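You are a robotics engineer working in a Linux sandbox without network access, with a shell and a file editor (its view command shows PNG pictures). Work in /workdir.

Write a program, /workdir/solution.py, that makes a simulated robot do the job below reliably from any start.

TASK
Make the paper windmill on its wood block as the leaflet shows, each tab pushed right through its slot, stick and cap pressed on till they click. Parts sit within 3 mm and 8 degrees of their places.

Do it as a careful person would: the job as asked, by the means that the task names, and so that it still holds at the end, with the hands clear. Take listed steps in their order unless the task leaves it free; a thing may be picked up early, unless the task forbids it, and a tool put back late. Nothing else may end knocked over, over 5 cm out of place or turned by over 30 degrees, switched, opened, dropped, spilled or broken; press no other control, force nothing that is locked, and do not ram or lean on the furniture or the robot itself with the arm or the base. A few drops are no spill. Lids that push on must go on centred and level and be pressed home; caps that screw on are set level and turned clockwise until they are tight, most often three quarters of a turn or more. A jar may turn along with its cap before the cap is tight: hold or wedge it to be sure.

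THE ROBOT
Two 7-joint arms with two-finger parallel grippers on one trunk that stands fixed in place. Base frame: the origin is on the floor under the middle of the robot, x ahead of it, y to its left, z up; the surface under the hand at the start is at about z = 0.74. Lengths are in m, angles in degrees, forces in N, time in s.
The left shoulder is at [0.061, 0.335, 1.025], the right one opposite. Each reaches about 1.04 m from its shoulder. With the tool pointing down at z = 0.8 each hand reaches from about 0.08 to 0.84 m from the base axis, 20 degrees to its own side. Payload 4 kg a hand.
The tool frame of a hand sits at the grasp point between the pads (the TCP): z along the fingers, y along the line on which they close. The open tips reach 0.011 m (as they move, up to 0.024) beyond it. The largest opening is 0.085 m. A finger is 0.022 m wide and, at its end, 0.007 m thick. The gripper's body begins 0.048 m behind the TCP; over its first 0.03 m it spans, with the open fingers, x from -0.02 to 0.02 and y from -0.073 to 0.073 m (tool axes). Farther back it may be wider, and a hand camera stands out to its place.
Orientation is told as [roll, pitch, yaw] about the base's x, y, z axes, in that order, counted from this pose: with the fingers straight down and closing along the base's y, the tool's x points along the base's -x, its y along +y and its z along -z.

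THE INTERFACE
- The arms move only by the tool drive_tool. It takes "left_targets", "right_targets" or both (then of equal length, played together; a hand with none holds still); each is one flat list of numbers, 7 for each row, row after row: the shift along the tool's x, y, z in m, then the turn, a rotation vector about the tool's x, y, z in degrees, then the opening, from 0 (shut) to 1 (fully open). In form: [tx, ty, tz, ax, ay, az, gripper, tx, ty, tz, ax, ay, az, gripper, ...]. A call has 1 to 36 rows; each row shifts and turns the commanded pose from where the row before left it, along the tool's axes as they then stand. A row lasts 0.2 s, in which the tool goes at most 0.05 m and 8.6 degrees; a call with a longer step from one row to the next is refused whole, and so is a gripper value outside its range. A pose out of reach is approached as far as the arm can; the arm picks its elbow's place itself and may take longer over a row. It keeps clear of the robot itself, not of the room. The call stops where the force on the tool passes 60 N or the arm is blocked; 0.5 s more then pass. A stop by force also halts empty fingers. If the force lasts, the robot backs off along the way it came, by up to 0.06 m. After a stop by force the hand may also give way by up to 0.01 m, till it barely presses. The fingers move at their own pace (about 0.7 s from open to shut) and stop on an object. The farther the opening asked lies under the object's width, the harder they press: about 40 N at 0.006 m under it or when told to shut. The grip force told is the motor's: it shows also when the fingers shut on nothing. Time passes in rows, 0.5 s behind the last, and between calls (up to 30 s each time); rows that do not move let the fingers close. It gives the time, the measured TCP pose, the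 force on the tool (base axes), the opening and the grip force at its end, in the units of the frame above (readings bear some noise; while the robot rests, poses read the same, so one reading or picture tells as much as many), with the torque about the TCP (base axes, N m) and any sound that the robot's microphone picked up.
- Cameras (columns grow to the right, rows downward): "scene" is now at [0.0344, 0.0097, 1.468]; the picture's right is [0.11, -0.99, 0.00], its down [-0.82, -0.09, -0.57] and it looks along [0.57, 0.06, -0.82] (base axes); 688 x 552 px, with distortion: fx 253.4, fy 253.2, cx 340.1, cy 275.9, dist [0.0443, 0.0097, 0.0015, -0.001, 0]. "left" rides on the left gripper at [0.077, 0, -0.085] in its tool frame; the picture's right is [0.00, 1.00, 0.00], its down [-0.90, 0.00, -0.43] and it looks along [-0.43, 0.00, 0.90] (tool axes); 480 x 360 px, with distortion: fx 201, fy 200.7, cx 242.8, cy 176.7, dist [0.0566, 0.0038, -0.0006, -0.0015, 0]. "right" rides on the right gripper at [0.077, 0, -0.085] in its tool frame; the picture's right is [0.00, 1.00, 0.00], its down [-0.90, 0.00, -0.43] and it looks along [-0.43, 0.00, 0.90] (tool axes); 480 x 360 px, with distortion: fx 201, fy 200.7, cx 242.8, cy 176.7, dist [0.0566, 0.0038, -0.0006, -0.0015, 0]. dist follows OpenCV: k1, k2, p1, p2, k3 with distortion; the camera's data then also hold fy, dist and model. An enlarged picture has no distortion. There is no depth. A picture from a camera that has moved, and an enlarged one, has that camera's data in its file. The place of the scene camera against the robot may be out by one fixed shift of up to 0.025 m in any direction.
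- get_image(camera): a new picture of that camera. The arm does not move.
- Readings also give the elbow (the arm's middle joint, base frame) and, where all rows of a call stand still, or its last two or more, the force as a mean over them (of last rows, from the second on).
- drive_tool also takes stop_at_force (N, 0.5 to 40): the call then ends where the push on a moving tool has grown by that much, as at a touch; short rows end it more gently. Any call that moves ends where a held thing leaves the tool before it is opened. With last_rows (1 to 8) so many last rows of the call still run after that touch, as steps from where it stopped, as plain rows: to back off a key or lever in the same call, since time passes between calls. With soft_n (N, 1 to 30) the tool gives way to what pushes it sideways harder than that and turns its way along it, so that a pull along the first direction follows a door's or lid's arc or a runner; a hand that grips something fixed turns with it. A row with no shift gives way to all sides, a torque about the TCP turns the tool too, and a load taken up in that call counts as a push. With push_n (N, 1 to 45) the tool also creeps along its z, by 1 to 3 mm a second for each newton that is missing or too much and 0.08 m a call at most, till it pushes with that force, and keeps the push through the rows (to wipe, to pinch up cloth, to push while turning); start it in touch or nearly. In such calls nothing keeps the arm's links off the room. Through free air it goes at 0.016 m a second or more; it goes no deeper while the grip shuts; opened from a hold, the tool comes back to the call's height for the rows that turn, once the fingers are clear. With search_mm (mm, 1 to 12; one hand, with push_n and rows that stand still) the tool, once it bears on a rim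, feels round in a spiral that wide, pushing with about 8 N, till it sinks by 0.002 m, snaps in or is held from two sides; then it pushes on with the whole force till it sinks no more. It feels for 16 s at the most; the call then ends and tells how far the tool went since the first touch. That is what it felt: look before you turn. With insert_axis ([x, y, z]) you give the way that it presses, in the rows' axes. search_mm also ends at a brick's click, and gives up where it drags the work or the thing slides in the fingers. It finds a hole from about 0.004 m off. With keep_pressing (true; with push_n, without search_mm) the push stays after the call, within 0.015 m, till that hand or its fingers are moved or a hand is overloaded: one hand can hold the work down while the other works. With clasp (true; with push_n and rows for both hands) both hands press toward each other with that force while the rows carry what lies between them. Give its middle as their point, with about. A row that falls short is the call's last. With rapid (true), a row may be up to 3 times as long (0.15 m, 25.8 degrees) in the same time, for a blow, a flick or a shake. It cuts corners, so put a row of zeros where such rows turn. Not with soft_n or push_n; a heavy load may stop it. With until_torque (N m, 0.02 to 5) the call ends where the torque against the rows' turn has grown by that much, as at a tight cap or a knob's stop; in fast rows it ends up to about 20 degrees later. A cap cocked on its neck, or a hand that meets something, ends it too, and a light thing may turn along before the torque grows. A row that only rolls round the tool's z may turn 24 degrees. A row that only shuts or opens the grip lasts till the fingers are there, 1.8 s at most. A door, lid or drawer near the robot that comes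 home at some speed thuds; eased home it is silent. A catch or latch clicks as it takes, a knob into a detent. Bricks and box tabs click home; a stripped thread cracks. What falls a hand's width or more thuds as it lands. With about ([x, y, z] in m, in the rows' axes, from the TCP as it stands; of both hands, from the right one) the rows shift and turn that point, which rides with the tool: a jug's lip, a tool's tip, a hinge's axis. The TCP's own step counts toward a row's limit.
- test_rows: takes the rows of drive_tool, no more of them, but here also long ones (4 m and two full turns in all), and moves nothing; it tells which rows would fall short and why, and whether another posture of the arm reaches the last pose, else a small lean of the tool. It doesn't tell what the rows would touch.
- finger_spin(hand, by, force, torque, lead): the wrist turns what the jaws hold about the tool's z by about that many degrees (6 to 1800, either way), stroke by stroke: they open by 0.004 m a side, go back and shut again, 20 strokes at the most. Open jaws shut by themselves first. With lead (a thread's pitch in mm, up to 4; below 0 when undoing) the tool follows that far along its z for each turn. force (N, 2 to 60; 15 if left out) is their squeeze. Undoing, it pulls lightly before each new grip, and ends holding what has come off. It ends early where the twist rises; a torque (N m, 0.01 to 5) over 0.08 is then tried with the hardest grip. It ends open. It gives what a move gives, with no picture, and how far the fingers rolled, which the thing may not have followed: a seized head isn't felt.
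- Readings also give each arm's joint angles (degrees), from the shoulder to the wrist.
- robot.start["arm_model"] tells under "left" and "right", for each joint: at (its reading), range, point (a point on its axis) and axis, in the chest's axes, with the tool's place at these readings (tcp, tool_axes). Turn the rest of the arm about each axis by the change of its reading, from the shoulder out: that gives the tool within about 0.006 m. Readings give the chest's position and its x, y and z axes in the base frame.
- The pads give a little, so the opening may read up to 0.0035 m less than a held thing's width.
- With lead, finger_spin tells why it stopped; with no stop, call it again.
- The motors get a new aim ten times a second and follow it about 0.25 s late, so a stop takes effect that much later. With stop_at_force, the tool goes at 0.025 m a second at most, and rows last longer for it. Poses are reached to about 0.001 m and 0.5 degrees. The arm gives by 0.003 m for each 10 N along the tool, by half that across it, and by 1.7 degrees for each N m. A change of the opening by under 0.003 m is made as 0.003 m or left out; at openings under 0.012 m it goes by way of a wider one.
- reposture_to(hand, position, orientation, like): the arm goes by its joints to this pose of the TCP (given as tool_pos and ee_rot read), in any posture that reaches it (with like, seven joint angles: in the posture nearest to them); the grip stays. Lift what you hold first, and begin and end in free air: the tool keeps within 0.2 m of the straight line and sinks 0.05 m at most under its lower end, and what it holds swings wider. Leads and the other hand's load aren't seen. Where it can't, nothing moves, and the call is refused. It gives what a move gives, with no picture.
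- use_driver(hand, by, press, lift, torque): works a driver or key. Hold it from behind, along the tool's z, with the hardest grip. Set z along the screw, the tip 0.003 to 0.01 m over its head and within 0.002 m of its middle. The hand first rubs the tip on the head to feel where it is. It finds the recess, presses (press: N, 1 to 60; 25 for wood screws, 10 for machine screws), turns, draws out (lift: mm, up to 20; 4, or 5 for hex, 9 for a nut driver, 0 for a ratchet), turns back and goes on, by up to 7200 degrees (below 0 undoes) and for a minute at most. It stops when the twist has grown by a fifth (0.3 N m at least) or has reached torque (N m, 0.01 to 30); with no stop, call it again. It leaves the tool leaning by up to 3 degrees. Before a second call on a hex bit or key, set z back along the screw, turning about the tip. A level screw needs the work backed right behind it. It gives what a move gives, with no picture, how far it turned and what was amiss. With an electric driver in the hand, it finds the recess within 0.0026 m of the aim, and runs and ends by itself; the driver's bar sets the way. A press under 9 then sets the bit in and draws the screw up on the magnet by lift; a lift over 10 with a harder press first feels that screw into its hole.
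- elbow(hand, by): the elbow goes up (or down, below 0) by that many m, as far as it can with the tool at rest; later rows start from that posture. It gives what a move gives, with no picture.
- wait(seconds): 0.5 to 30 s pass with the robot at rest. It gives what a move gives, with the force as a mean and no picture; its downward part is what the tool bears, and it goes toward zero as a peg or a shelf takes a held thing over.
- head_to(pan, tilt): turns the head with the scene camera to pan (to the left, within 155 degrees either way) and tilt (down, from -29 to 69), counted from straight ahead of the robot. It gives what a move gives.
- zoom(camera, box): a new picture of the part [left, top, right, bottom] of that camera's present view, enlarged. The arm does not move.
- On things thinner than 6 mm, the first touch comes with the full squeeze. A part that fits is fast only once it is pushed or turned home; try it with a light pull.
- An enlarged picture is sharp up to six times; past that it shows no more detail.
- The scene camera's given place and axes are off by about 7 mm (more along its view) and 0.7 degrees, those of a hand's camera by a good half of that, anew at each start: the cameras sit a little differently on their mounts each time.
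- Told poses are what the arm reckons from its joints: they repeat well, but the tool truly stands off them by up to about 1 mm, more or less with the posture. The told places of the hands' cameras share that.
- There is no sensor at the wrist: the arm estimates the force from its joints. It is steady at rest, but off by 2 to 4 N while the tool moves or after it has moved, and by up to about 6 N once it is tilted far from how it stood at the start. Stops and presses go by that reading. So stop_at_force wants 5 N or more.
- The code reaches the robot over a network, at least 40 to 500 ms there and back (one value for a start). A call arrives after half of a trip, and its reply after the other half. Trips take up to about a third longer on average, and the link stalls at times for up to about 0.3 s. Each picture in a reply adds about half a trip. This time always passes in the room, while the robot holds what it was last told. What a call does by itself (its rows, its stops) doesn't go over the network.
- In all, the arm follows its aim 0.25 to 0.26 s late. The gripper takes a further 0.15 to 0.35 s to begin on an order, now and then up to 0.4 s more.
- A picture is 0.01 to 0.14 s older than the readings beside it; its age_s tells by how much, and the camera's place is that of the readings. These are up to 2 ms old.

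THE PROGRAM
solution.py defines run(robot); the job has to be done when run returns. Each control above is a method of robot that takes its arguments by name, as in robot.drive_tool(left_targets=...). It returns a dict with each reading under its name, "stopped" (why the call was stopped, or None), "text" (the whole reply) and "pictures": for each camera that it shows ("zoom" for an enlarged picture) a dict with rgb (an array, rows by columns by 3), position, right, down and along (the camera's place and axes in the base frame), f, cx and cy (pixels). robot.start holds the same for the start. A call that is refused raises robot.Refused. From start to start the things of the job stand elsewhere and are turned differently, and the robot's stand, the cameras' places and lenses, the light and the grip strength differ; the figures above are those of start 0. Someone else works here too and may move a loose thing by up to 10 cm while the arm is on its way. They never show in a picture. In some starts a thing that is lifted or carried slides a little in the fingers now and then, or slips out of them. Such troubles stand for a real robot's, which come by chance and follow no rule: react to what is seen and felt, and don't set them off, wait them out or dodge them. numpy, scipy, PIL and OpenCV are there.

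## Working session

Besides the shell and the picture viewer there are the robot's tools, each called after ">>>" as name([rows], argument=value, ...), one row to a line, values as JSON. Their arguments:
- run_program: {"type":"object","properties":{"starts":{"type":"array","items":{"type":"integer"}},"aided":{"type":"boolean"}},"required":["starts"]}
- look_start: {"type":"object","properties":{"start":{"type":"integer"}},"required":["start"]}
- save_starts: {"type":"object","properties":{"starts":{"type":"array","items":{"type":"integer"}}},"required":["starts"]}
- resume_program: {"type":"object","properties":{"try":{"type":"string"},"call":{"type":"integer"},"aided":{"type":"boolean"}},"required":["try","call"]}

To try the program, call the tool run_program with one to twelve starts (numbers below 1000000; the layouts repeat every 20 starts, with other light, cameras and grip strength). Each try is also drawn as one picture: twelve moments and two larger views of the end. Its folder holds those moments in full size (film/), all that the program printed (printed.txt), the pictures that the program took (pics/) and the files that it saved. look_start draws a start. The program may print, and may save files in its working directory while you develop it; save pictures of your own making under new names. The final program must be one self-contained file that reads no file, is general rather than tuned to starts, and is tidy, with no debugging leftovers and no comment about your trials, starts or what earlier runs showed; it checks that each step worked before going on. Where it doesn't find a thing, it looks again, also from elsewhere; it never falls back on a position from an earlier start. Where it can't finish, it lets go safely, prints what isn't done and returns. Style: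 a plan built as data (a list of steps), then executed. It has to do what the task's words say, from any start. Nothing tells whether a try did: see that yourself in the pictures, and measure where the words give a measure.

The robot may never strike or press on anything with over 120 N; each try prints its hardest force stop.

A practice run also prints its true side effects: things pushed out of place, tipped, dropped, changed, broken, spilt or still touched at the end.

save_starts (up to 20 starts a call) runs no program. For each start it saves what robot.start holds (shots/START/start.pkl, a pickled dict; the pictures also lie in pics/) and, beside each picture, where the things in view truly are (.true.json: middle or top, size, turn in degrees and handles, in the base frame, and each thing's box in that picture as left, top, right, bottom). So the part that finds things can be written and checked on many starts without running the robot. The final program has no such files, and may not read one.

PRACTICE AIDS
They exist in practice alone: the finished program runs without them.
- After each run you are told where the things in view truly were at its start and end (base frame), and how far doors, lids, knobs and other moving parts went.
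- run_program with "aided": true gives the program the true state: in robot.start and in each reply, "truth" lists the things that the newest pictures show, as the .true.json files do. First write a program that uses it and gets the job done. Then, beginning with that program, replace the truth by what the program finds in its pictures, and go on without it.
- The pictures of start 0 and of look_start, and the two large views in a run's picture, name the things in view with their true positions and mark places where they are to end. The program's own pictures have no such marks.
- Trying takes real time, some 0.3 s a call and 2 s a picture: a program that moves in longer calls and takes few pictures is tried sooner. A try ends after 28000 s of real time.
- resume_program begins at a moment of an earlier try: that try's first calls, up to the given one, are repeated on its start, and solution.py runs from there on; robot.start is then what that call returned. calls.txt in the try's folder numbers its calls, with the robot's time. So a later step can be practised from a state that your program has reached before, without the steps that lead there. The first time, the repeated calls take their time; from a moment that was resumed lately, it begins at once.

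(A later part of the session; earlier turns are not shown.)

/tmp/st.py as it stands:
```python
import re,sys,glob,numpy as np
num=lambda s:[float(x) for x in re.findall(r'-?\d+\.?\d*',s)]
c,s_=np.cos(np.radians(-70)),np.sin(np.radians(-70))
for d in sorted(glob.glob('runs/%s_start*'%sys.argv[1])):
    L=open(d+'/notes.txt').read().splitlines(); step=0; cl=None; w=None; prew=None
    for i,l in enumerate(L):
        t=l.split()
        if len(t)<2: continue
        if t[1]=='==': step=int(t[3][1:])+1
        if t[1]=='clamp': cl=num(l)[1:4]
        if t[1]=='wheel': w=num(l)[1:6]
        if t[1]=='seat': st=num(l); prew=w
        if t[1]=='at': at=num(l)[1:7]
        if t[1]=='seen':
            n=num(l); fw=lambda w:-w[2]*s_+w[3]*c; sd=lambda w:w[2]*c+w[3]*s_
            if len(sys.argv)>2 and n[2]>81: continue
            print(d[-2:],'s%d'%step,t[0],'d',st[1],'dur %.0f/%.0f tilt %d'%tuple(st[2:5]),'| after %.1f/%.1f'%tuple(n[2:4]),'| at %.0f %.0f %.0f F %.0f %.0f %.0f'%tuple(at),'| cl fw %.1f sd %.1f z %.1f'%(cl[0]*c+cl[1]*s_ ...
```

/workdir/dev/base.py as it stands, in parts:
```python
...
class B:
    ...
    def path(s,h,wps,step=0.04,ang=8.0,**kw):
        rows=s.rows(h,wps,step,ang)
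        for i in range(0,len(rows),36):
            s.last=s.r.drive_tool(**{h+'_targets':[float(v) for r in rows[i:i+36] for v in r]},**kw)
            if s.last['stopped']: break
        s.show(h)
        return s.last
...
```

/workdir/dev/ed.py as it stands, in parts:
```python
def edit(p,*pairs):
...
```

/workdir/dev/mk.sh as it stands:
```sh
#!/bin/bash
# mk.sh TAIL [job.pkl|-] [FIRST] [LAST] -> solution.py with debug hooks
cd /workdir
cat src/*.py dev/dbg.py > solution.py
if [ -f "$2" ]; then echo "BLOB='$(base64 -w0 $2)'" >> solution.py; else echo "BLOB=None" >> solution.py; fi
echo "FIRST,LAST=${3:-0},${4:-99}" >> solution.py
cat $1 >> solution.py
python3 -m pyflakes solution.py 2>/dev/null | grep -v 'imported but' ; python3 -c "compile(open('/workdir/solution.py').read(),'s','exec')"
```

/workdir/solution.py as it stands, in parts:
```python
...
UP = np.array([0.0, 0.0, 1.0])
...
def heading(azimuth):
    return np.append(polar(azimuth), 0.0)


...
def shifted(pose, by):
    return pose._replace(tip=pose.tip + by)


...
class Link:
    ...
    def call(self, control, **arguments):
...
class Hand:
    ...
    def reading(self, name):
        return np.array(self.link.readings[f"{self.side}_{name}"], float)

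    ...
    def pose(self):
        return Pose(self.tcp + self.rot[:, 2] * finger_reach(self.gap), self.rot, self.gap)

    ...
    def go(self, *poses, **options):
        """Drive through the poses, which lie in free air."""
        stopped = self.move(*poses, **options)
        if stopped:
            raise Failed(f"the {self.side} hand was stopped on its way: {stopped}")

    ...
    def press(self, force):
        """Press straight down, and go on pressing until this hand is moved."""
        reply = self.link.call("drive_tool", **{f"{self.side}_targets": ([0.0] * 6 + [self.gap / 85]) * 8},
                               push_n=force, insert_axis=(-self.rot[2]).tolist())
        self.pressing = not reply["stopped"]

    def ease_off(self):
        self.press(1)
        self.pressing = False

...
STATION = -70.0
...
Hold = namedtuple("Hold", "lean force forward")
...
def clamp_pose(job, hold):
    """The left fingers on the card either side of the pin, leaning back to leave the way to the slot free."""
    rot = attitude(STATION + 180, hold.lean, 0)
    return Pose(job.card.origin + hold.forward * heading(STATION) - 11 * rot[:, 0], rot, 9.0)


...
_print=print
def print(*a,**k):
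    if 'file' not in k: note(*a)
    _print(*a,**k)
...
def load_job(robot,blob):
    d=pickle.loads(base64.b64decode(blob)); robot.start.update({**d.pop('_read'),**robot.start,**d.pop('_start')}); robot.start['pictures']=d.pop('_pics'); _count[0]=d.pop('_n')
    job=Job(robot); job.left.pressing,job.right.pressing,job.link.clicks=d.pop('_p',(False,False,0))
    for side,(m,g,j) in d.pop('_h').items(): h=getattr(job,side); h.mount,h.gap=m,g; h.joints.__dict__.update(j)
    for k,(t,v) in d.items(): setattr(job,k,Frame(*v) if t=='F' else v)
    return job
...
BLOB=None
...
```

```bash
cd /workdir; python3 /tmp/st.py 040 | cut -c1-150 | awk 'NR<=75'; diff /tmp/src_040/f_fold.py src/f_fold.py | head -120
```

```text
44 s11 #133 d 41.0 dur 83/148 tilt 1 | after 82.6/147.9 | at 46 24 32 F 8 3 10 | cl fw 0.2 sd 0.6 z -2.1 | tilt fw -1.4->-1.1 sd 0.3
44 s12 #165 d 41.0 dur 78/151 tilt 3 | after 78.1/151.4 | at 47 24 32 F 7 5 10 | cl fw 2.5 sd 0.6 z -2.0 | tilt fw 0.4->0.3 sd 0.5
44 s12 #171 d 39.0 dur 84/146 tilt 4 | after 84.3/146.4 | at 44 24 32 F 7 1 10 | cl fw 2.5 sd 0.6 z -2.0 | tilt fw 0.3->1.0 sd 0.4
44 s13 #203 d 39.0 dur 85/146 tilt 3 | after 84.6/146.2 | at 44 24 32 F 7 4 11 | cl fw 0.2 sd 1.3 z -2.4 | tilt fw -1.0->-1.1 sd -0.3
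44 s14 #234 d 39.0 dur 85/146 tilt 2 | after 84.6/146.2 | at 45 24 32 F 5 3 10 | cl fw 1.5 sd 0.5 z -2.0 | tilt fw -0.4->-0.4 sd -0.1
45 s11 #135 d 41.0 dur 78/151 tilt 5 | after 78.6/151.0 | at 49 24 33 F 9 -1 9 | cl fw -0.7 sd 2.6 z -2.2 | tilt fw -4.2->-3.6 sd -0.2
45 s11 #141 d 39.0 dur 79/151 tilt 12 | after 78.9/150.8 | at 45 24 31 F 6 -3 8 | cl fw -0.7 sd 2.6 z -2.2 | tilt fw -3.6->-3.3 sd -1.1
45 s11 #147 d 37.0 dur 79/151 tilt 14 | after 79.3/150.5 | at 43 23 32 F 8 -1 8 | cl fw -0.7 sd 2.6 z -2.2 | tilt fw -3.3->-3.5 sd -1.3
45 s12 #179 d 35.0 dur 85/146 tilt 2 | after 84.6/146.2 | at 45 23 33 F 12 -2 12 | cl fw 2.3 sd -0.1 z -2.1 | tilt fw -1.4->-1.4 sd -0.5
45 s13 #211 d 35.0 dur 85/146 tilt 3 | after 84.6/146.2 | at 43 24 34 F 11 -1 11 | cl fw -0.5 sd 1.2 z -2.2 | tilt fw -2.9->-2.8 sd -0.9
45 s14 #244 d 35.0 dur 85/146 tilt 4 | after 84.6/146.2 | at 44 23 33 F 12 -1 10 | cl fw 1.1 sd 0.0 z -1.9 | tilt fw -2.4->-2.2 sd -0.5
46 s11 #137 d 41.0 dur 85/146 tilt 2 | after 84.6/146.2 | at 47 24 33 F 10 2 9 | cl fw 0.4 sd 1.3 z -2.2 | tilt fw -3.1->-3.0 sd -0.6
46 s12 #167 d 41.0 dur 79/151 tilt 2 | after 78.8/150.9 | at 48 24 33 F 11 2 9 | cl fw 1.3 sd 0.4 z -2.0 | tilt fw -1.6->-1.7 sd -0.8
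46 s12 #173 d 39.0 dur 85/146 tilt 2 | after 84.6/146.2 | at 46 23 33 F 11 1 10 | cl fw 1.3 sd 0.4 z -2.0 | tilt fw -1.7->-1.5 sd -0.6
46 s13 #205 d 39.0 dur 84/147 tilt 1 | after 84.4/146.3 | at 46 23 33 F 11 1 12 | cl fw 0.7 sd 0.2 z -2.1 | tilt fw -2.6->-2.1 sd -0.5
46 s14 #236 d 39.0 dur 85/146 tilt 3 | after 84.6/146.2 | at 46 23 33 F 10 2 9 | cl fw -0.3 sd 0.9 z -2.1 | tilt fw -2.8->-2.3 sd -1.0
47 s11 #130 d 41.0 dur 85/146 tilt 1 | after 84.6/146.2 | at 47 24 32 F 8 2 7 | cl fw 0.1 sd 0.2 z -2.2 | tilt fw -3.7->-0.5 sd 0.2
47 s12 #163 d 41.0 dur 83/147 tilt 3 | after 83.3/147.2 | at 46 24 32 F 7 2 9 | cl fw 2.0 sd 0.6 z -2.0 | tilt fw -2.5->-2.2 sd -0.3
47 s13 #195 d 41.0 dur 84/147 tilt 1 | after 84.1/146.6 | at 47 23 32 F 7 2 8 | cl fw 0.1 sd -0.1 z -2.4 | tilt fw -3.2->-2.9 sd -0.4
47 s14 #227 d 41.0 dur 78/152 tilt 11 | after 78.1/151.4 | at 46 24 31 F 6 2 5 | cl fw -0.8 sd -0.7 z -2.3 | tilt fw -4.7->-5.1 sd 0.3
47 s14 #233 d 39.0 dur 78/151 tilt 10 | after 78.4/151.2 | at 45 23 31 F 8 2 5 | cl fw -0.8 sd -0.7 z -2.3 | tilt fw -5.1->-5.2 sd 0.2
47 s14 #239 d 37.0 dur 82/148 tilt 10 | after 82.1/148.3 | at 44 23 30 F 9 0 6 | cl fw -0.8 sd -0.7 z -2.3 | tilt fw -5.2->-5.8 sd -0.1
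48 s11 #141 d 41.0 dur 85/146 tilt 1 | after 84.6/146.2 | at 46 23 33 F 9 -0 6 | cl fw -0.2 sd 1.3 z -1.8 | tilt fw -2.8->-2.8 sd 0.1
48 s12 #173 d 41.0 dur 79/151 tilt 1 | after 78.8/150.9 | at 47 23 33 F 9 -0 8 | cl fw 1.0 sd 0.4 z -1.6 | tilt fw -1.1->-1.1 sd -0.3
48 s12 #179 d 39.0 dur 85/146 tilt 1 | after 84.6/146.2 | at 45 24 32 F 8 -2 7 | cl fw 1.0 sd 0.4 z -1.6 | tilt fw -1.1->-0.6 sd 0.0
48 s13 #211 d 39.0 dur 84/147 tilt 2 | after 83.5/147.1 | at 44 23 33 F 10 -0 6 | cl fw 0.4 sd 0.1 z -1.6 | tilt fw -1.8->-1.6 sd -0.9
48 s14 #243 d 39.0 dur 85/146 tilt 1 | after 84.6/146.2 | at 45 23 32 F 9 -0 6 | cl fw 0.4 sd 0.4 z -1.7 | tilt fw -1.8->-1.3 sd -0.7
49 s11 #133 d 41.0 dur 85/146 tilt 2 | after 84.6/146.2 | at 46 24 32 F 9 4 9 | cl fw 1.1 sd 0.5 z -2.3 | tilt fw -1.8->-1.1 sd -0.1
49 s12 #192 d 41.0 dur 85/146 tilt 1 | after 84.6/146.2 | at 46 24 31 F 7 5 3 | cl fw 2.3 sd 0.5 z -2.1 | tilt fw -0.8->-1.0 sd -0.5
49 s13 #223 d 41.0 dur 83/147 tilt 2 | after 83.2/147.4 | at 46 23 33 F 12 4 11 | cl fw -0.0 sd 0.1 z -1.4 | tilt fw -0.5->-0.4 sd -0.7
49 s14 #255 d 41.0 dur 85/146 tilt 1 | after 84.6/146.2 | at 46 24 33 F 13 3 14 | cl fw 0.7 sd 0.6 z -1.4 | tilt fw -0.5->-0.4 sd -0.3
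50 s11 #130 d 41.0 dur 84/147 tilt 2 | after 83.9/146.8 | at 45 24 31 F 7 1 6 | cl fw 0.8 sd 0.8 z -0.9 | tilt fw -0.6->-0.3 sd 0.1
50 s12 #161 d 41.0 dur 78/151 tilt 3 | after 78.2/151.3 | at 46 23 32 F 7 1 8 | cl fw 1.8 sd 0.3 z -1.1 | tilt fw 0.5->0.5 sd 0.2
50 s12 #167 d 39.0 dur 84/146 tilt 3 | after 84.2/146.5 | at 43 23 32 F 6 2 6 | cl fw 1.8 sd 0.3 z -1.1 | tilt fw 0.5->0.4 sd 0.0
50 s13 #199 d 39.0 dur 84/147 tilt 3 | after 84.0/146.7 | at 44 23 31 F 7 1 9 | cl fw -0.9 sd 1.3 z -0.8 | tilt fw -1.2->-1.2 sd -0.4
50 s14 #231 d 39.0 dur 84/147 tilt 1 | after 83.7/146.9 | at 44 24 32 F 6 -0 5 | cl fw 1.2 sd -0.5 z -0.8 | tilt fw -0.2->0.3 sd 0.3
51 s11 #131 d 41.0 dur 78/151 tilt 4 | after 78.4/151.2 | at 50 24 34 F 9 0 10 | cl fw -0.4 sd 2.2 z -2.5 | tilt fw -2.7->-2.6 sd -0.0
51 s11 #137 d 39.0 dur 79/151 tilt 13 | after 78.8/150.8 | at 45 23 33 F 5 1 6 | cl fw -0.4 sd 2.2 z -2.5 | tilt fw -2.6->-3.2 sd -0.2
51 s11 #143 d 37.0 dur 79/151 tilt 13 | after 79.4/150.4 | at 44 23 32 F 10 1 8 | cl fw -0.4 sd 2.2 z -2.5 | tilt fw -3.2->-2.2 sd 0.2
51 s12 #174 d 35.0 dur 85/146 tilt 2 | after 84.6/146.2 | at 45 24 34 F 13 3 13 | cl fw 1.9 sd -0.5 z -2.4 | tilt fw -1.3->-0.8 sd 0.2
51 s13 #208 d 35.0 dur 85/146 tilt 2 | after 84.6/146.2 | at 44 25 34 F 12 2 10 | cl fw -0.7 sd 1.2 z -2.4 | tilt fw -2.8->-2.2 sd -0.2
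51 s14 #240 d 35.0 dur 85/146 tilt 3 | after 84.6/146.2 | at 45 25 34 F 12 2 10 | cl fw 0.7 sd -0.3 z -2.4 | tilt fw -2.0->-2.0 sd -0.1
52 s11 #137 d 41.0 dur 85/146 tilt 1 | after 84.6/146.2 | at 46 24 32 F 10 1 8 | cl fw 1.0 sd 0.5 z -2.2 | tilt fw -2.7->-2.1 sd 0.6
52 s12 #175 d 41.0 dur 84/147 tilt 2 | after 84.2/146.5 | at 46 23 33 F 8 1 8 | cl fw 1.4 sd 0.1 z -2.3 | tilt fw -1.8->-1.7 sd 0.1
52 s13 #206 d 41.0 dur 84/147 tilt 2 | after 84.1/146.6 | at 47 23 32 F 11 1 8 | cl fw 0.3 sd 0.6 z -2.3 | tilt fw -1.9->-1.9 sd -0.3
52 s14 #238 d 41.0 dur 85/146 tilt 2 | after 84.6/146.2 | at 46 23 33 F 10 0 7 | cl fw 0.1 sd 0.3 z -2.0 | tilt fw -2.7->-2.4 sd -0.5
53 s11 #130 d 41.0 dur 79/151 tilt 5 | after 78.7/150.9 | at 49 24 34 F 12 2 6 | cl fw -0.2 sd 2.4 z -1.5 | tilt fw -3.9->-3.3 sd 0.5
53 s11 #136 d 39.0 dur 79/151 tilt 13 | after 79.0/150.7 | at 44 22 32 F 8 1 4 | cl fw -0.2 sd 2.4 z -1.5 | tilt fw -3.3->-3.4 sd 0.5
53 s11 #142 d 37.0 dur 79/150 tilt 12 | after 79.4/150.4 | at 44 22 32 F 9 2 7 | cl fw -0.2 sd 2.4 z -1.5 | tilt fw -3.4->-3.7 sd 0.6
53 s12 #175 d 35.0 dur 85/146 tilt 1 | after 84.6/146.2 | at 44 23 33 F 10 2 8 | cl fw 1.2 sd 0.7 z -1.4 | tilt fw -2.7->-2.3 sd -0.1
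53 s13 #207 d 35.0 dur 85/146 tilt 3 | after 84.6/146.2 | at 45 23 33 F 11 2 10 | cl fw 0.2 sd 0.4 z -1.7 | tilt fw -2.8->-3.0 sd -1.0
53 s14 #237 d 35.0 dur 85/146 tilt 3 | after 84.6/146.2 | at 45 23 34 F 13 3 8 | cl fw 0.7 sd -0.1 z -1.8 | tilt fw -2.7->-2.9 sd -1.0
60 s11 #133 d 41.0 dur 83/147 tilt 1 | after 84.6/146.2 | at 45 24 32 F 7 1 10 | cl fw 0.3 sd 0.4 z -1.3 | tilt fw -1.6->-1.6 sd -0.5
60 s12 #164 d 41.0 dur 81/149 tilt 2 | after 80.8/149.3 | at 45 23 32 F 7 3 9 | cl fw 0.7 sd 0.1 z -1.5 | tilt fw -0.2->0.2 sd -0.3
60 s12 #170 d 39.0 dur 85/146 tilt 2 | after 84.6/146.2 | at 45 24 32 F 6 2 9 | cl fw 0.7 sd 0.1 z -1.5 | tilt fw 0.2->-0.2 sd -0.6
60 s13 #213 d 39.0 dur 85/146 tilt 1 | after 84.6/146.2 | at 46 23 31 F 10 1 10 | cl fw 1.7 sd 0.5 z -1.6 | tilt fw -0.2->0.2 sd -0.5
60 s14 #256 d 39.0 dur 85/146 tilt 2 | after 84.6/146.2 | at 46 24 31 F 10 -0 7 | cl fw 1.7 sd 0.7 z -1.5 | tilt fw -0.1->0.0 sd -0.2
61 s11 #134 d 41.0 dur 78/151 tilt 5 | after 78.6/151.1 | at 49 24 33 F 13 1 7 | cl fw -0.1 sd 1.6 z -1.6 | tilt fw -3.6->-4.0 sd -0.7
61 s11 #140 d 39.0 dur 79/151 tilt 12 | after 79.1/150.5 | at 45 24 31 F 11 0 7 | cl fw -0.1 sd 1.6 z -1.6 | tilt fw -4.0->-3.5 sd -0.7
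61 s11 #146 d 37.0 dur 80/150 tilt 13 | after 80.1/149.9 | at 43 24 31 F 12 1 8 | cl fw -0.1 sd 1.6 z -1.6 | tilt fw -3.5->-3.4 sd -0.6
61 s12 #179 d 35.0 dur 85/146 tilt 2 | after 84.6/146.2 | at 43 24 33 F 12 1 9 | cl fw 1.2 sd 0.3 z -1.2 | tilt fw -1.8->-1.3 sd -0.5
61 s13 #210 d 35.0 dur 85/146 tilt 2 | after 84.6/146.2 | at 45 24 32 F 16 1 14 | cl fw 0.2 sd 0.1 z -1.6 | tilt fw -2.9->-2.1 sd -0.2
61 s14 #241 d 35.0 dur 85/146 tilt 2 | after 84.6/146.2 | at 45 25 32 F 16 0 12 | cl fw 0.3 sd 0.0 z -1.7 | tilt fw -3.0->-2.8 sd -0.6
7,8c7,10
< # The lean and the force with which the left hand holds the card down: folded vanes must pass under it, or the right hand work beside it.
< FOR_TURNING, FOR_FOLDING = (30.0, 10.0), (40.0, 22.0)
---
> # How the left hand holds the card down: its lean, its force, and how far it stands from the pin towards the station.
> # Folded vanes must pass under it, or a tab must pass by it, or it must keep the card from tipping over backwards.
> Hold = namedtuple("Hold", "lean force forward")
> FOR_TURNING, FOR_FOLDING, FOR_SEATING = Hold(30.0, 10.0, -2.0), Hold(40.0, 22.0, -2.0), Hold(40.0, 22.0, 2.0)
11c13
< def clamp_pose(job, lean):
---
> def clamp_pose(job, hold):
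13,14c15,21
<     rot = attitude(STATION + 180, lean, 0)
<     return Pose(job.card.origin - 2.5 * heading(STATION) - 11 * rot[:, 0], rot, 9.0)
---
>     rot = attitude(STATION + 180, hold.lean, 0)
>     return Pose(job.card.origin + hold.forward * heading(STATION) - 11 * rot[:, 0], rot, 9.0)
> 
> 
> def stand_by(job):
>     """The left hand beside the card, out of the right camera's way."""
>     job.left.travel(shifted(clamp_pose(job, FOR_FOLDING), heading(STATION + 180) * 110 + UP * 90), job.clear_height)
19c26,27
<     if job.hold == hold:
---
>     hand, clamp = job.left, clamp_pose(job, hold)
>     if hand.pressing and job.hold == hold:
21,25c29,31
<     hand, (lean, force) = job.left, hold
<     clamp = clamp_pose(job, lean)
<     if job.hold is None:
<         hand.travel(drawn_back(clamp, 45), job.card.origin[2] + 45)
<         hand.settle(drawn_back(clamp, 3))
---
>     if hand.pressing:
>         hand.ease_off()
>         hand.go(clamp, clamp, turn=2.5)
27c33,36
<         hand.go(clamp, turn=4)
---
>         stand_by(job)
>         hand.brace_for(drawn_back(clamp, 50), clamp, clamp_pose(job, FOR_FOLDING))
>         hand.go(drawn_back(clamp, 50), step=30, turn=4)
>         hand.settle(drawn_back(clamp, 3))
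29,30c38,41
<     hand.press(force)
<     note("clamp", hand.pose.tip - clamp.tip, hand.reading("wrist_force"), hand.width)
---
>     hand.press(hold.force)
>     note("clamp", hand.pose.tip - clamp.tip, hand.reading("wrist_force"), hand.width, hand.angles.round(), hand.joints.steadiness(hand.angles))
>     if not hand.pressing:
>         raise Failed("the left hand did not get the card pressed down")
34,36c45
<     """Take the left hand off the card, and out of the right camera's way."""
<     if job.hold is not None:
<         job.hold = None
---
>     if job.left.pressing:
38d46
<         note("unloaded", job.left.pose.tip - clamp_pose(job, 40).tip, job.left.reading("wrist_force"))
40,41c48
<         note("let up", job.left.pose.tip - clamp_pose(job, 40).tip)
<     job.left.travel(shifted(clamp_pose(job, 40), heading(STATION + 180) * 110 + UP * 90), job.clear_height)
---
>     stand_by(job)
177c184
< def seat(job, vane):
---
> def seat(job, vane, depth):
183c190
<     end = tips(job.seating_depth, 32.5 - 0.35 * (53 - job.seating_depth))
---
>     end = tips(depth, 32.5 - 0.35 * (53 - depth))
187c194
<     hinges(job, "seat %.1f" % job.seating_depth)
---
>     hinges(job, "seat %.1f" % depth)
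208,209c215,217
<     for _ in range(3):
<         seat(job, quarter_turned(job.hub, number))
---
>     hold_down(job, FOR_SEATING)
>     for depth in (39, 37, 35):
>         seat(job, quarter_turned(job.hub, number), depth)
216d223
<         job.seating_depth = max(job.seating_depth - 2, 35)
223c230
< def loose_tabs(angles):
---
> def loose_tabs(angles, least=THROUGH_ANGLE - 2):
225c232
<     return np.flatnonzero(angles < THROUGH_ANGLE - 2).tolist()
---
>     return np.flatnonzero(angles < least).tolist()
230c237
<     for _ in range(3):
---
>     for least in (WEDGED_ANGLE - 3, THROUGH_ANGLE - 2, THROUGH_ANGLE - 2):
233c240
<         loose = loose_tabs(fold_angles(*see_hub(job)))
---
>         loose = loose_tabs(fold_angles(*see_hub(job)), least)
```

```bash
cd /workdir
cat > dev/x8.py <<'E'
import traceback
def run(robot):
    job=load_job(robot,BLOB); hand=job.left; hand.gap=9.0; hand.pressing=True; job.right.gap=34.0
    try:
        for rep in range(2):
          for fw in (-4,-2,0,2,4):
            for force in (22,14):
                hold=Hold(40.0,force,fw); clamp=clamp_pose(job,hold)
                hand.ease_off(); hand.go(shifted(clamp,UP*0.0),clamp,turn=2.5); hand.press(force)
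                d=hand.pose.tip-clamp.tip; out=[]
                f0=hand.reading('wrist_force')
                if hand.pressing:
                    for k in range(4):
                        r=job.link.call('drive_tool',right_targets=[0,0,(-1)**k*0.002,0,0,0,0.4]); out.append(round(hand.reading('wrist_force')[2]))
                        if r['stopped']: out.append('STOP'); break
                    else:
                        r=job.link.call('drive_tool',left_targets=sum([[0,(-1)**k*0.00002,0,0,0,0,9/85] for k in range(30)],[]),stop_at_force=7)
                        out.append((r['stopped'] or 'quiet')[:18])
                else: out.append('STOP in press')
                _print('fw',fw,'F',force,'T %.1f sd %.1f z %.1f'%(fw+d@heading(STATION),d@heading(STATION+90),d[2]),f0,out)
    except Exception: print(traceback.format_exc()[-700:])
E
dev/mk.sh dev/x8.py runs/043_start59/job_s10.pkl; sed -i "s/if r.get('stopped'): print('   call'.*/pass/" solution.py
```

```text
(no output)
```

>>> resume_program(try="043_start59", call=128, aided=true)

```text
start 59: the program ran to its end; ended at 513 s after 155 calls; force stops 1, the hardest at 60 N; side effects: pw wheel is still touched; picture: runs/044_start59/film.png
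truly, at the start (base frame, m): hub bead middle [0.614, 0.177, 0.757], turned 45.0 degrees; hub bead middle [0.613, 0.354, 0.757], turned -97.0 degrees; windmill card middle [0.475, 0.065, 0.776], turned -45.0 degrees; pinned stick middle [0.477, 0.23, 0.781], turned 0.0 degrees; pin cap middle [0.598, 0.292, 0.76], turned 45.0 degrees; windmill card first tip middle [0.561, 0.011, 0.776], turned to -0.0 degrees (shut 149.0, open 0.0); windmill card fourth vane middle [0.461, -0.007, 0.776], turned to -0.0 degrees (shut 80.0, open 0.0); paper windmill board middle [0.475, -0.055, 0.765], turned -90.0 degrees; windmill card fourth tip middle [0.421, -0.021, 0.776], turned to -0.0 degrees (shut 149.0, open 0.0); windmill card first vane middle [0.547, 0.051, 0.776], turned to -0.0 degrees (shut 80.0, open 0.0); windmill card third vane middle [0.403, 0.079, 0.776], turned to -0.0 degrees (shut 80.0, open 0.0); windmill card second vane middle [0.489, 0.137, 0.776], turned to -0.0 degrees (shut 80.0, open 0.0); windmill card second tip middle [0.529, 0.151, 0.776], turned to -0.0 degrees (shut 149.0, open 0.0); bamboo handle middle [0.475, -0.348, 0.791], turned -90.0 degrees; windmill card third tip middle [0.389, 0.119, 0.776], turned to -0.0 degrees (shut 149.0, open 0.0); paper windmill leaflet middle [0.853, -0.152, 0.873], turned -96.0 degrees
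truly, at the end (base frame, m): hub bead middle [0.476, -0.176, 0.799], turned 78.0 degrees; hub bead middle [0.613, 0.354, 0.757], turned -97.0 degrees; windmill card middle [0.476, -0.177, 0.805], turned -65.0 degrees; pinned stick middle [0.476, -0.238, 0.809], turned -90.0 degrees; pin cap middle [0.598, 0.292, 0.76], turned 45.0 degrees; windmill card first tip middle [0.52, -0.22, 0.841], turned to 90.7 degrees (shut 149.0, open 0.0); windmill card third vane middle [0.413, -0.139, 0.808], turned to -0.1 degrees (shut 80.0, open 0.0); windmill card first vane middle [0.536, -0.211, 0.814], turned to 44.6 degrees (shut 80.0, open 0.0); windmill card second vane middle [0.514, -0.114, 0.808], turned to -0.1 degrees (shut 80.0, open 0.0); windmill card fourth vane middle [0.438, -0.239, 0.803], turned to -0.0 degrees (shut 80.0, open 0.0); windmill card third tip middle [0.413, -0.096, 0.81], turned to -0.0 degrees (shut 149.0, open 0.0); windmill card second tip middle [0.556, -0.114, 0.807], turned to -0.0 degrees (shut 149.0, open 0.0); windmill card fourth tip middle [0.395, -0.239, 0.803], turned to -0.1 degrees (shut 149.0, open 0.0); paper windmill board middle [0.475, -0.055, 0.765], turned -90.0 degrees; bamboo handle middle [0.475, -0.349, 0.791], turned -90.0 degrees; paper windmill leaflet middle [0.853, -0.152, 0.873], turned -96.0 degrees
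truly, parts that move: windmill card first tip turns from 149 (shut) to 0 (open) degrees: -0 at the start, -0 to 154.6 on the way, 90.7 at the end; windmill card fourth vane turns from 80 (shut) to 0 (open) degrees: -0 at the start, -0 to -0 on the way, -0 at the end; windmill card fourth tip turns from 149 (shut) to 0 (open) degrees: -0 at the start, -0.1 to -0 on the way, -0.1 at the end; windmill card first vane turns from 80 (shut) to 0 (open) degrees: -0 at the start, -0 to 93.3 on the way, 44.6 at the end; windmill card third vane turns from 80 (shut) to 0 (open) degrees: -0 at the start, -0.1 to -0 on the way, -0.1 at the end; windmill card second vane turns from 80 (shut) to 0 (open) degrees: -0 at the start, -0.1 to -0 on the way, -0.1 at the end; windmill card second tip turns from 149 (shut) to 0 (open) degrees: -0 at the start, -0 to -0 on the way, -0 at the end; windmill card third tip turns from 149 (shut) to 0 (open) degrees: -0 at the start, -0 to -0 on the way, -0 at the end
fw -4 F 22 T -2.1 sd 0.0 z -0.3 [-0.2 -0.7  1.9] ['STOP in press']
fw -4 F 14 T -1.7 sd 1.3 z -1.5 [-1.3  0.1 14.3] [14, 14, 14, 14, 'quiet']
fw -2 F 22 T -1.1 sd 0.9 z -1.7 [-3.3  4.8 23.7] [24, 23, 23, 23, 'quiet']
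fw -2 F 14 T -1.3 sd -0.1 z -1.2 [-0.1 -2.  10.2] [13, 13, 13, 13, 'quiet']
fw 0 F 22 T 1.0 sd 1.4 z -1.7 [-3.4  4.3 22.5] [22, 22, 23, 22, 'quiet']
fw 0 F 14 T 0.7 sd 0.6 z -1.1 [ 0.9 -0.2  9.5] [9, 10, 9, 9, 'stopped in row 1 (']
fw 2 F 22 T 2.4 sd 2.0 z -1.8 [-4.3  7.5 23. ] [23, 22, 21, 23, 'quiet']
fw 2 F 14 T 2.4 sd 0.6 z -1.3 [-0.1  0.6 11.5] [11, 11, 9, 10, 'stopped in row 2 (']
fw 4 F 22 T 4.3 sd 2.2 z -1.9 [-3.6  5.5 22.4] [22, 23, 23, 21, 'quiet']
fw 4 F 14 T 5.1 sd 0.7 z -1.2 [-6.9 10.9 27.4] [11, 13, 11, 12, 'stopped in row 7 (']
fw -4 F 22 T -1.3 sd 1.5 z -1.7 [-3.3  2.1 22.1] [22, 22, 22, 22, 'quiet']
fw -4 F 14 T -2.0 sd 0.9 z -1.3 [-2.3 -0.7 13.5] [13, 13, 13, 13, 'quiet']
fw -2 F 22 T -1.1 sd 0.9 z -1.7 [-3.1  3.3 20.4] [23, 22, 20, 22, 'stopped in row 8 (']
fw -2 F 14 T -0.8 sd 1.7 z -1.3 [-2.2  2.  14. ] [14, 14, 14, 14, 'quiet']
fw 0 F 22 T -0.4 sd 1.9 z -2.0 [-4.6  6.1 23. ] [22, 22, 23, 23, 'quiet']
fw 0 F 14 T 0.2 sd 0.3 z -0.6 [-2.2  4.  15.2] [15, 15, 15, 15, 'quiet']
fw 2 F 22 T 3.2 sd 1.2 z -1.5 [-5.6  3.8 22.6] [22, 22, 22, 22, 'quiet']
fw 2 F 14 T 3.5 sd 1.8 z -1.5 [-3.   1.2 12.6] [14, 14, 14, 14, 'quiet']
fw 4 F 22 T 5.6 sd 2.1 z -1.8 [-3.6  5.5 22.6] [23, 21, 23, 22, 'quiet']
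fw 4 F 14 T 5.1 sd 0.9 z -1.6 [-1.6  0.8 13.6] [13, 14, 14, 14, 'quiet']
```

```bash
cd /workdir; head -12 runs/044_start59/log.txt | cut -c1-200; grep -n "stopped" runs/044_start59/log.txt | cut -c1-260; for r in 036_start39 037_start39 038_start39; do echo $r; grep -B2 "force on the tool" runs/$r/log.txt | cut -c1-200; done
```

```text
100  240.6 l 8 [ 470.7 -167.3  832.2] [0.1, -39.8, -70.0] w 0.0081 F [1.5, -1.5, 1.4] J [  58   45   24  104 -101   32  -65] E [ 223   79 1321] 
101  241.6 l 2 [ 469.6 -166.5  832.6] [0.1, -39.8, -70.0] w 0.0081 F [1.4, -2.4, 0.5] J [  58   45   24  104 -101   32  -65] E [ 223   80 1322] 
102  243.9 l 8 [ 470.6 -167.1  832.2] [0.0, -40.9, -70.1] w 0.0081 F [-0.2, -0.7, 1.9] J [  58   45   24  105 -104   33  -61] E [ 225   80 1320] stopped in row 8 (left hand): the force on the tool pas
103  246.1 l 8 [ 470.4 -167.   832.3] [0.2, -41.0, -70.2] w 0.0081 F [0.7, -2.2, 1.3] J [  58   45   24  105 -104   33  -61] E [ 225   80 1320] 
104  247.1 l 2 [ 470.5 -166.3  832.2] [0.0, -39.9, -70.1] w 0.0081 F [0.8, -2.9, 1.5] J [  58   45   24  104 -101   32  -64] E [ 225   81 1322] 
105  249.3 l 8 [ 471.9 -167.1  831.1] [0.1, -40.6, -70.2] w 0.0081 F [-1.3, 0.1, 14.3] J [  57   45   24  104 -103   33  -62] E [ 227   81 1320] 
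106  250.1 r 1 [ 512.7 -235.7  880. ] [-18.3, -0.2, -160.2] w 0.0341 F [0.6, -0.2, -1.0] J [  1  35   1  94 -20  60  31] E [ 301 -332 1370] 
107  250.9 r 1 [ 512.3 -235.6  882.5] [-18.3, -0.2, -160.2] w 0.0341 F [1.1, -0.2, -2.4] J [  1  35   1  94 -20  60  31] E [ 300 -332 1371] 
108  251.7 r 1 [ 512.7 -235.6  880.3] [-18.3, -0.2, -160.2] w 0.0341 F [1.1, -0.1, -1.5] J [  1  35   1  94 -20  60  31] E [ 301 -332 1370] 
109  252.5 r 1 [ 513.  -236.   882.1] [-18.3, -0.2, -160.1] w 0.0341 F [1.3, 0.1, -2.2] J [  1  35   1  93 -20  60  31] E [ 300 -332 1370] 
110  259.1 l 30 [ 472.3 -167.   831.1] [0.1, -40.6, -70.2] w 0.0081 F [-0.9, -0.1, 14.3] J [  57   45   24  104 -103   33  -62] E [ 227   81 1320] 
111  261.3 l 8 [ 471.3 -165.8  832.1] [0.0, -39.9, -70.1] w 0.0081 F [0.6, -2.4, 1.3] J [  57   45   24  104 -101   32  -64] E [ 226   82 1322] 
3:102  243.9 l 8 [ 470.6 -167.1  832.2] [0.0, -40.9, -70.1] w 0.0081 F [-0.2, -0.7, 1.9] J [  58   45   24  105 -104   33  -61] E [ 225   80 1320] stopped in row 8 (left hand): the force on the tool passed its limit at 60 N (the readings are from after the sto
43:142  314.4 l 30 [ 471.9 -169.7  832.4] [0.2, -40.4, -70.1] w 0.0081 F [0.7, -0.9, 0.4] J [  56   45   22  104 -102   31  -63] E [ 229   85 1322] stopped in row 1 (left hand): the force on the tool changed by as much as was asked; the commanded pose now lies
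59:158  339.1 l 30 [ 472.5 -171.2  832.3] [0.1, -40.8, -70.1] w 0.0081 F [1.3, -2.3, 0.7] J [  56   45   21  104 -103   31  -62] E [ 232   86 1322] stopped in row 2 (left hand): the force on the tool changed by as much as was asked; the commanded pose now lies
75:174  365.3 l 30 [ 474.  -173.6  832.1] [0.1, -40.7, -70.4] w 0.0081 F [0.8, -1.8, 2.4] J [  55   45   20  103 -102   30  -63] E [ 236   88 1321] stopped in row 7 (left hand): the force on the tool changed by as much as was asked; the commanded pose now lies
99:198  406.6 l 30 [ 471.4 -167.4  832. ] [0.1, -40.8, -70.5] w 0.0081 F [-0.8, -0.7, 2.1] J [  54   44   19  104 -103   30  -60] E [ 238   94 1324] stopped in row 8 (left hand): the force on the tool changed by as much as was asked; the commanded pose now lie
036_start39
150 s12 362.6 r 6 [ 503.4 -211.5  832.6] [-19.7, -0.2, -158.6] w 0.0173 F [1.5, -4.9, 3.3] J [ 16  40  21  98 -38  59  47] E [ 324 -260 1345]  heard: click
151 s12 366.5 r 8 [ 510.3 -231.2  877. ] [-20.1, -0.3, -158.5] w 0.0337 F [0.0, 1.3, -3.0] J [ 14  37  22  94 -34  66  45] E [ 309 -274 1360] 
152 s12 367.6 r 6 [ 509.9 -230.8  876.6] [-20.1, -0.3, -158.5] w 0.0255 F [-0.4, 1.7, -3.2] J [ 14  37  22  94 -34  66  45] E [ 309 -274 1360] stopped in row 1 (left hand): the force on the tool passe
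037_start39
129 x 367.6 r 6 [ 510.1 -230.8  876.6] [-20.1, -0.3, -158.5] w 0.0255 F [-0.4, 1.7, -3.2] J [ 14  37  22  94 -34  66  45] E [ 309 -274 1360] stopped in row 1 (left hand): the force on the tool passed 
038_start39
```

```bash
cd /workdir; cat > /tmp/st2.py <<'E'
import re,sys,glob,numpy as np
num=lambda s:[float(x) for x in re.findall(r'-?\d+\.?\d*',s)]
c,s_=np.cos(np.radians(-70)),np.sin(np.radians(-70))
for d in sorted(glob.glob('runs/%s_start*'%sys.argv[1])):
    L=open(d+'/notes.txt').read().splitlines(); out=[]
    for a,b in zip(L,L[1:]):
        if ' clamp ' in a and ' wheel ' in b and num(a)[6]>16:
            cl=num(a)[1:4]; w=num(b)[1:6]
            out.append('%4.1f/%4.1f/%4.1f'%(cl[0]*c+cl[1]*s_,-cl[0]*s_+cl[1]*c,-w[2]*s_+w[3]*c))
    print(d[-2:],'  '.join(out))
E
echo "resid fw / side / tilt fw"; python3 /tmp/st2.py 043; grep -h -A1 "(66, 157.5" runs/043_start*/notes.txt | grep "(66" | awk '{print $5,$6}' | sort -k2 -n | awk '{printf "%s/%s ",$1,$2}'
```

```text
resid fw / side / tilt fw
54  1.7/ 1.3/-1.5   2.0/ 1.1/ 0.3   1.8/ 1.1/-1.5   2.0/ 1.2/-1.2
55  0.8/ 1.3/-0.6   2.2/ 0.8/ 0.6   2.0/ 1.2/-0.1   1.9/ 1.3/-0.1   1.8/ 1.3/ 0.3   3.1/ 1.2/ 1.2   2.2/ 1.2/ 0.3   3.0/ 1.6/ 0.2   2.2/ 0.4/ 0.3
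56  2.2/ 1.0/-0.5   3.7/ 2.2/ 0.6   2.3/ 1.5/-0.2   3.0/ 1.6/ 0.4
57  1.5/ 2.1/-0.8   3.0/ 1.4/ 0.0   1.6/ 1.2/-0.4   2.0/ 2.0/-0.7
58  1.4/ 1.4/-1.5   2.6/ 1.8/-0.6   2.7/ 1.5/-0.2   2.6/ 1.2/-0.1   2.9/ 1.6/ 0.1
59  0.0/ 1.3/-1.8   1.1/ 0.8/-1.1   2.1/ 0.5/-0.5   2.6/ 1.3/ 0.1   2.5/ 1.3/ 0.4   3.3/ 2.3/ 0.6
76  0.7/ 1.7/-1.7   1.3/ 1.4/-0.7   2.6/ 1.2/-0.1   2.1/ 1.5/ 0.0
77  0.9/ 1.4/ 0.0   2.4/ 0.7/ 0.9   2.7/ 1.5/ 0.9   1.9/ 1.5/ 0.9   1.7/ 1.2/ 0.5   1.8/ 0.7/ 0.5   1.9/ 1.0/ 0.4   1.2/ 0.9/-0.6
82  0.3/ 0.0/-0.3   1.4/ 0.9/-1.7   2.3/-0.2/-1.6   1.7/ 0.8/-1.0   1.3/ 1.5/-2.2
83  1.5/ 1.1/-0.2   2.4/ 1.2/ 0.6   2.0/ 1.7/ 0.2   3.2/ 1.8/ 0.9   2.0/ 1.8/ 0.0   2.3/ 0.8/ 0.1   2.2/ 1.6/ 0.5
89  2.1/ 1.4/-0.2   2.9/ 1.6/ 0.5   2.3/ 1.4/-0.2   2.2/ 1.0/ 0.1
90  1.1/ 0.8/-2.4   2.2/ 0.3/-1.1   1.5/ 1.0/-0.8   2.9/ 2.0/-0.3   2.5/ 0.2/-1.0   1.0/ 0.8/-1.8
66.5/152.7 71.5/153.3 70.4/153.8 70.0/153.9 70.0/153.9 70.1/153.9 70.1/153.9 70.1/153.9 69.8/154.0 69.9/154.0 69.3/154.1 69.4/154.1 69.0/154.2 69.1/154.2 69.1/154.2 69.2/154.2 69.3/154.2 68.6/154.3 68.3/154.4 68.4/154.4 68.4/154.4 68.4/154.4 68.5/154.4 68.5/154.4 68.6/154.4 68.6/154.4 68.7/154.4 68.0/154.5 68.2/154.5 68.2/154.5 68.2/154.5 68.2/154.5 68.2/154.5 68.3/154.5 67.7/154.6 67.8/154.6 67.8/154.6 67.8/154.6 67.9/154.6 67.9/154.6 68.0/154.6 68.0/154.6 68.0/154.6 67.5/154.7 67.6/154.7 67.7/154.7 64.0/154.8 67.2/154.8 67.4/154.8 67.4/154.8 67.4/154.8 66.9/154.9 66.7/155.0 66.3/155.1 66.4/155.1 
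```

```bash
cd /workdir; python3 - <<'E'
import sys; sys.path.insert(0,'dev')
from ed import edit
edit('src/f_fold.py',
 (('# How the left hand holds the card down','def clamp_pose'),
'''# How the left hand holds the card down: its lean, its force, and how far it stands from the pin towards the station.
# While the card is turned, folded vanes must pass under that hand; while one is folded, its tab must pass by it.
Hold = namedtuple("Hold", "lean force forward")
FOR_TURNING, FOR_FOLDING = Hold(30.0, 10.0, -2.0), Hold(40.0, 22.0, -3.0)
IF_TIPPED_BACK, IF_TIPPED_FORWARD = Hold(40.0, 22.0, 0.5), Hold(40.0, 22.0, -3.5)


'''))
E
sed -n 1,16p src/f_fold.py; cat dev/ed.py dev/lib.py dev/show.py; ls runs/042_start63/v
```

```text
# ---------------------------------------------------------------- turning the card on the pin

# Each vane is folded while its cut points this way.
STATION = -70.0
# How the left hand holds the card down: its lean, its force, and how far it stands from the pin towards the station.
# While the card is turned, folded vanes must pass under that hand; while one is folded, its tab must pass by it.
Hold = namedtuple("Hold", "lean force forward")
FOR_TURNING, FOR_FOLDING = Hold(30.0, 10.0, -2.0), Hold(40.0, 22.0, -3.0)
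IF_TIPPED_BACK, IF_TIPPED_FORWARD = Hold(40.0, 22.0, 0.5), Hold(40.0, 22.0, -3.5)


def clamp_pose(job, hold):
    """The left fingers on the card either side of the pin, leaning back to leave the way to the slot free."""
    rot = attitude(STATION + 180, hold.lean, 0)
def edit(p,*pairs):
    s=open(p).read()
    for a,b in pairs:
        if isinstance(a,tuple):
            i=s.index(a[0]); j=s.index(a[1],i) if a[1] else len(s); s=s[:i]+b+s[j:]
        else:
            assert s.count(a)==1,(p,a,s.count(a)); s=s.replace(a,b)
    open(p,'w').write(s)
import glob,pickle,sys,os
from PIL import Image, ImageDraw
for _f in sorted(glob.glob('/workdir/src/*.py')): exec(compile(open(_f).read(),_f,'exec'))
np.set_printoptions(linewidth=200,suppress=True,precision=2)
def files(run,tag=''): return sorted(glob.glob(f'/workdir/runs/{run}*/v/*{tag}.pkl'))
def load(f,mount=np.zeros(6)):
    d=pickle.load(open(f,'rb')); v=View(d['pic'],d['tool'],mount); v.read=d['read']; v.name=os.path.basename(f)[:-4]; v.side=d['side']; return v
def sheet(ims,cols,scale=1,names=None,out='/tmp/m.png'):
    ims=[Image.fromarray(np.clip(i,0,255).astype(np.uint8)).convert('RGB') for i in ims]
    ims=[i.resize((int(i.width*scale),int(i.height*scale)),Image.LANCZOS) for i in ims]
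    w=max(i.width for i in ims); h=max(i.height for i in ims); M=Image.new('RGB',(w*cols,h*((len(ims)+cols-1)//cols)))
    for k,i in enumerate(ims):
        if names: ImageDraw.Draw(i).text((3,3),names[k],fill=(0,255,0))
        M.paste(i,((k%cols)*w,(k//cols)*h))
    M.save(out)
def calib(run,tag='cal',z=776):
    vs=[load(f) for f in files(run,tag)]
    gs=[turned_nearest(find_hub(v,v.towards(v.origin+v.ray((240,180)),z),40),-45) for v in vs]
    return fit_card(vs,gs,True)
def gridded(P,step=10):
    im=np.clip(P.rgb,0,255).astype(np.uint8).copy(); n=P.middle
    for k in range(-40,41):
        x=int(round(n[0]+k*step/P.grain)); y=int(round(n[1]+k*step/P.grain))
        if 0<=x<im.shape[1]: im[::3,x]=(0,255,0); cv2.putText(im,str(k*step),(x+2,22),0,0.35,(0,255,255))
        if 0<=y<im.shape[0]: im[y,::3]=(0,255,0); cv2.putText(im,str(k*step),(2,y-2),0,0.35,(0,255,255))
    return im
exec(open('/workdir/dev/lib.py').read())
# show.py run cols scale [tag|a-b ...]
fs=[]
for t in sys.argv[4:] or ['']:
    if t[0:1].isdigit():
        a,b=(t.split('-')*2)[:2]; fs+=[f for f in files(sys.argv[1]) if int(a)<=int(os.path.basename(f)[:3])<=int(b)]
    else: fs+=files(sys.argv[1],t)
vs=[load(f) for f in fs]; sheet([v.rgb for v in vs],int(sys.argv[2]),float(sys.argv[3]),[v.name for v in vs])
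002_s0.pkl
011_s0.pkl
013_s0.pkl
015_s0.pkl
017_s0.pkl
019_s0.pkl
021_s1.pkl
023_s1.pkl
025_s1.pkl
036_after.pkl
038_after.pkl
040_after.pkl
```

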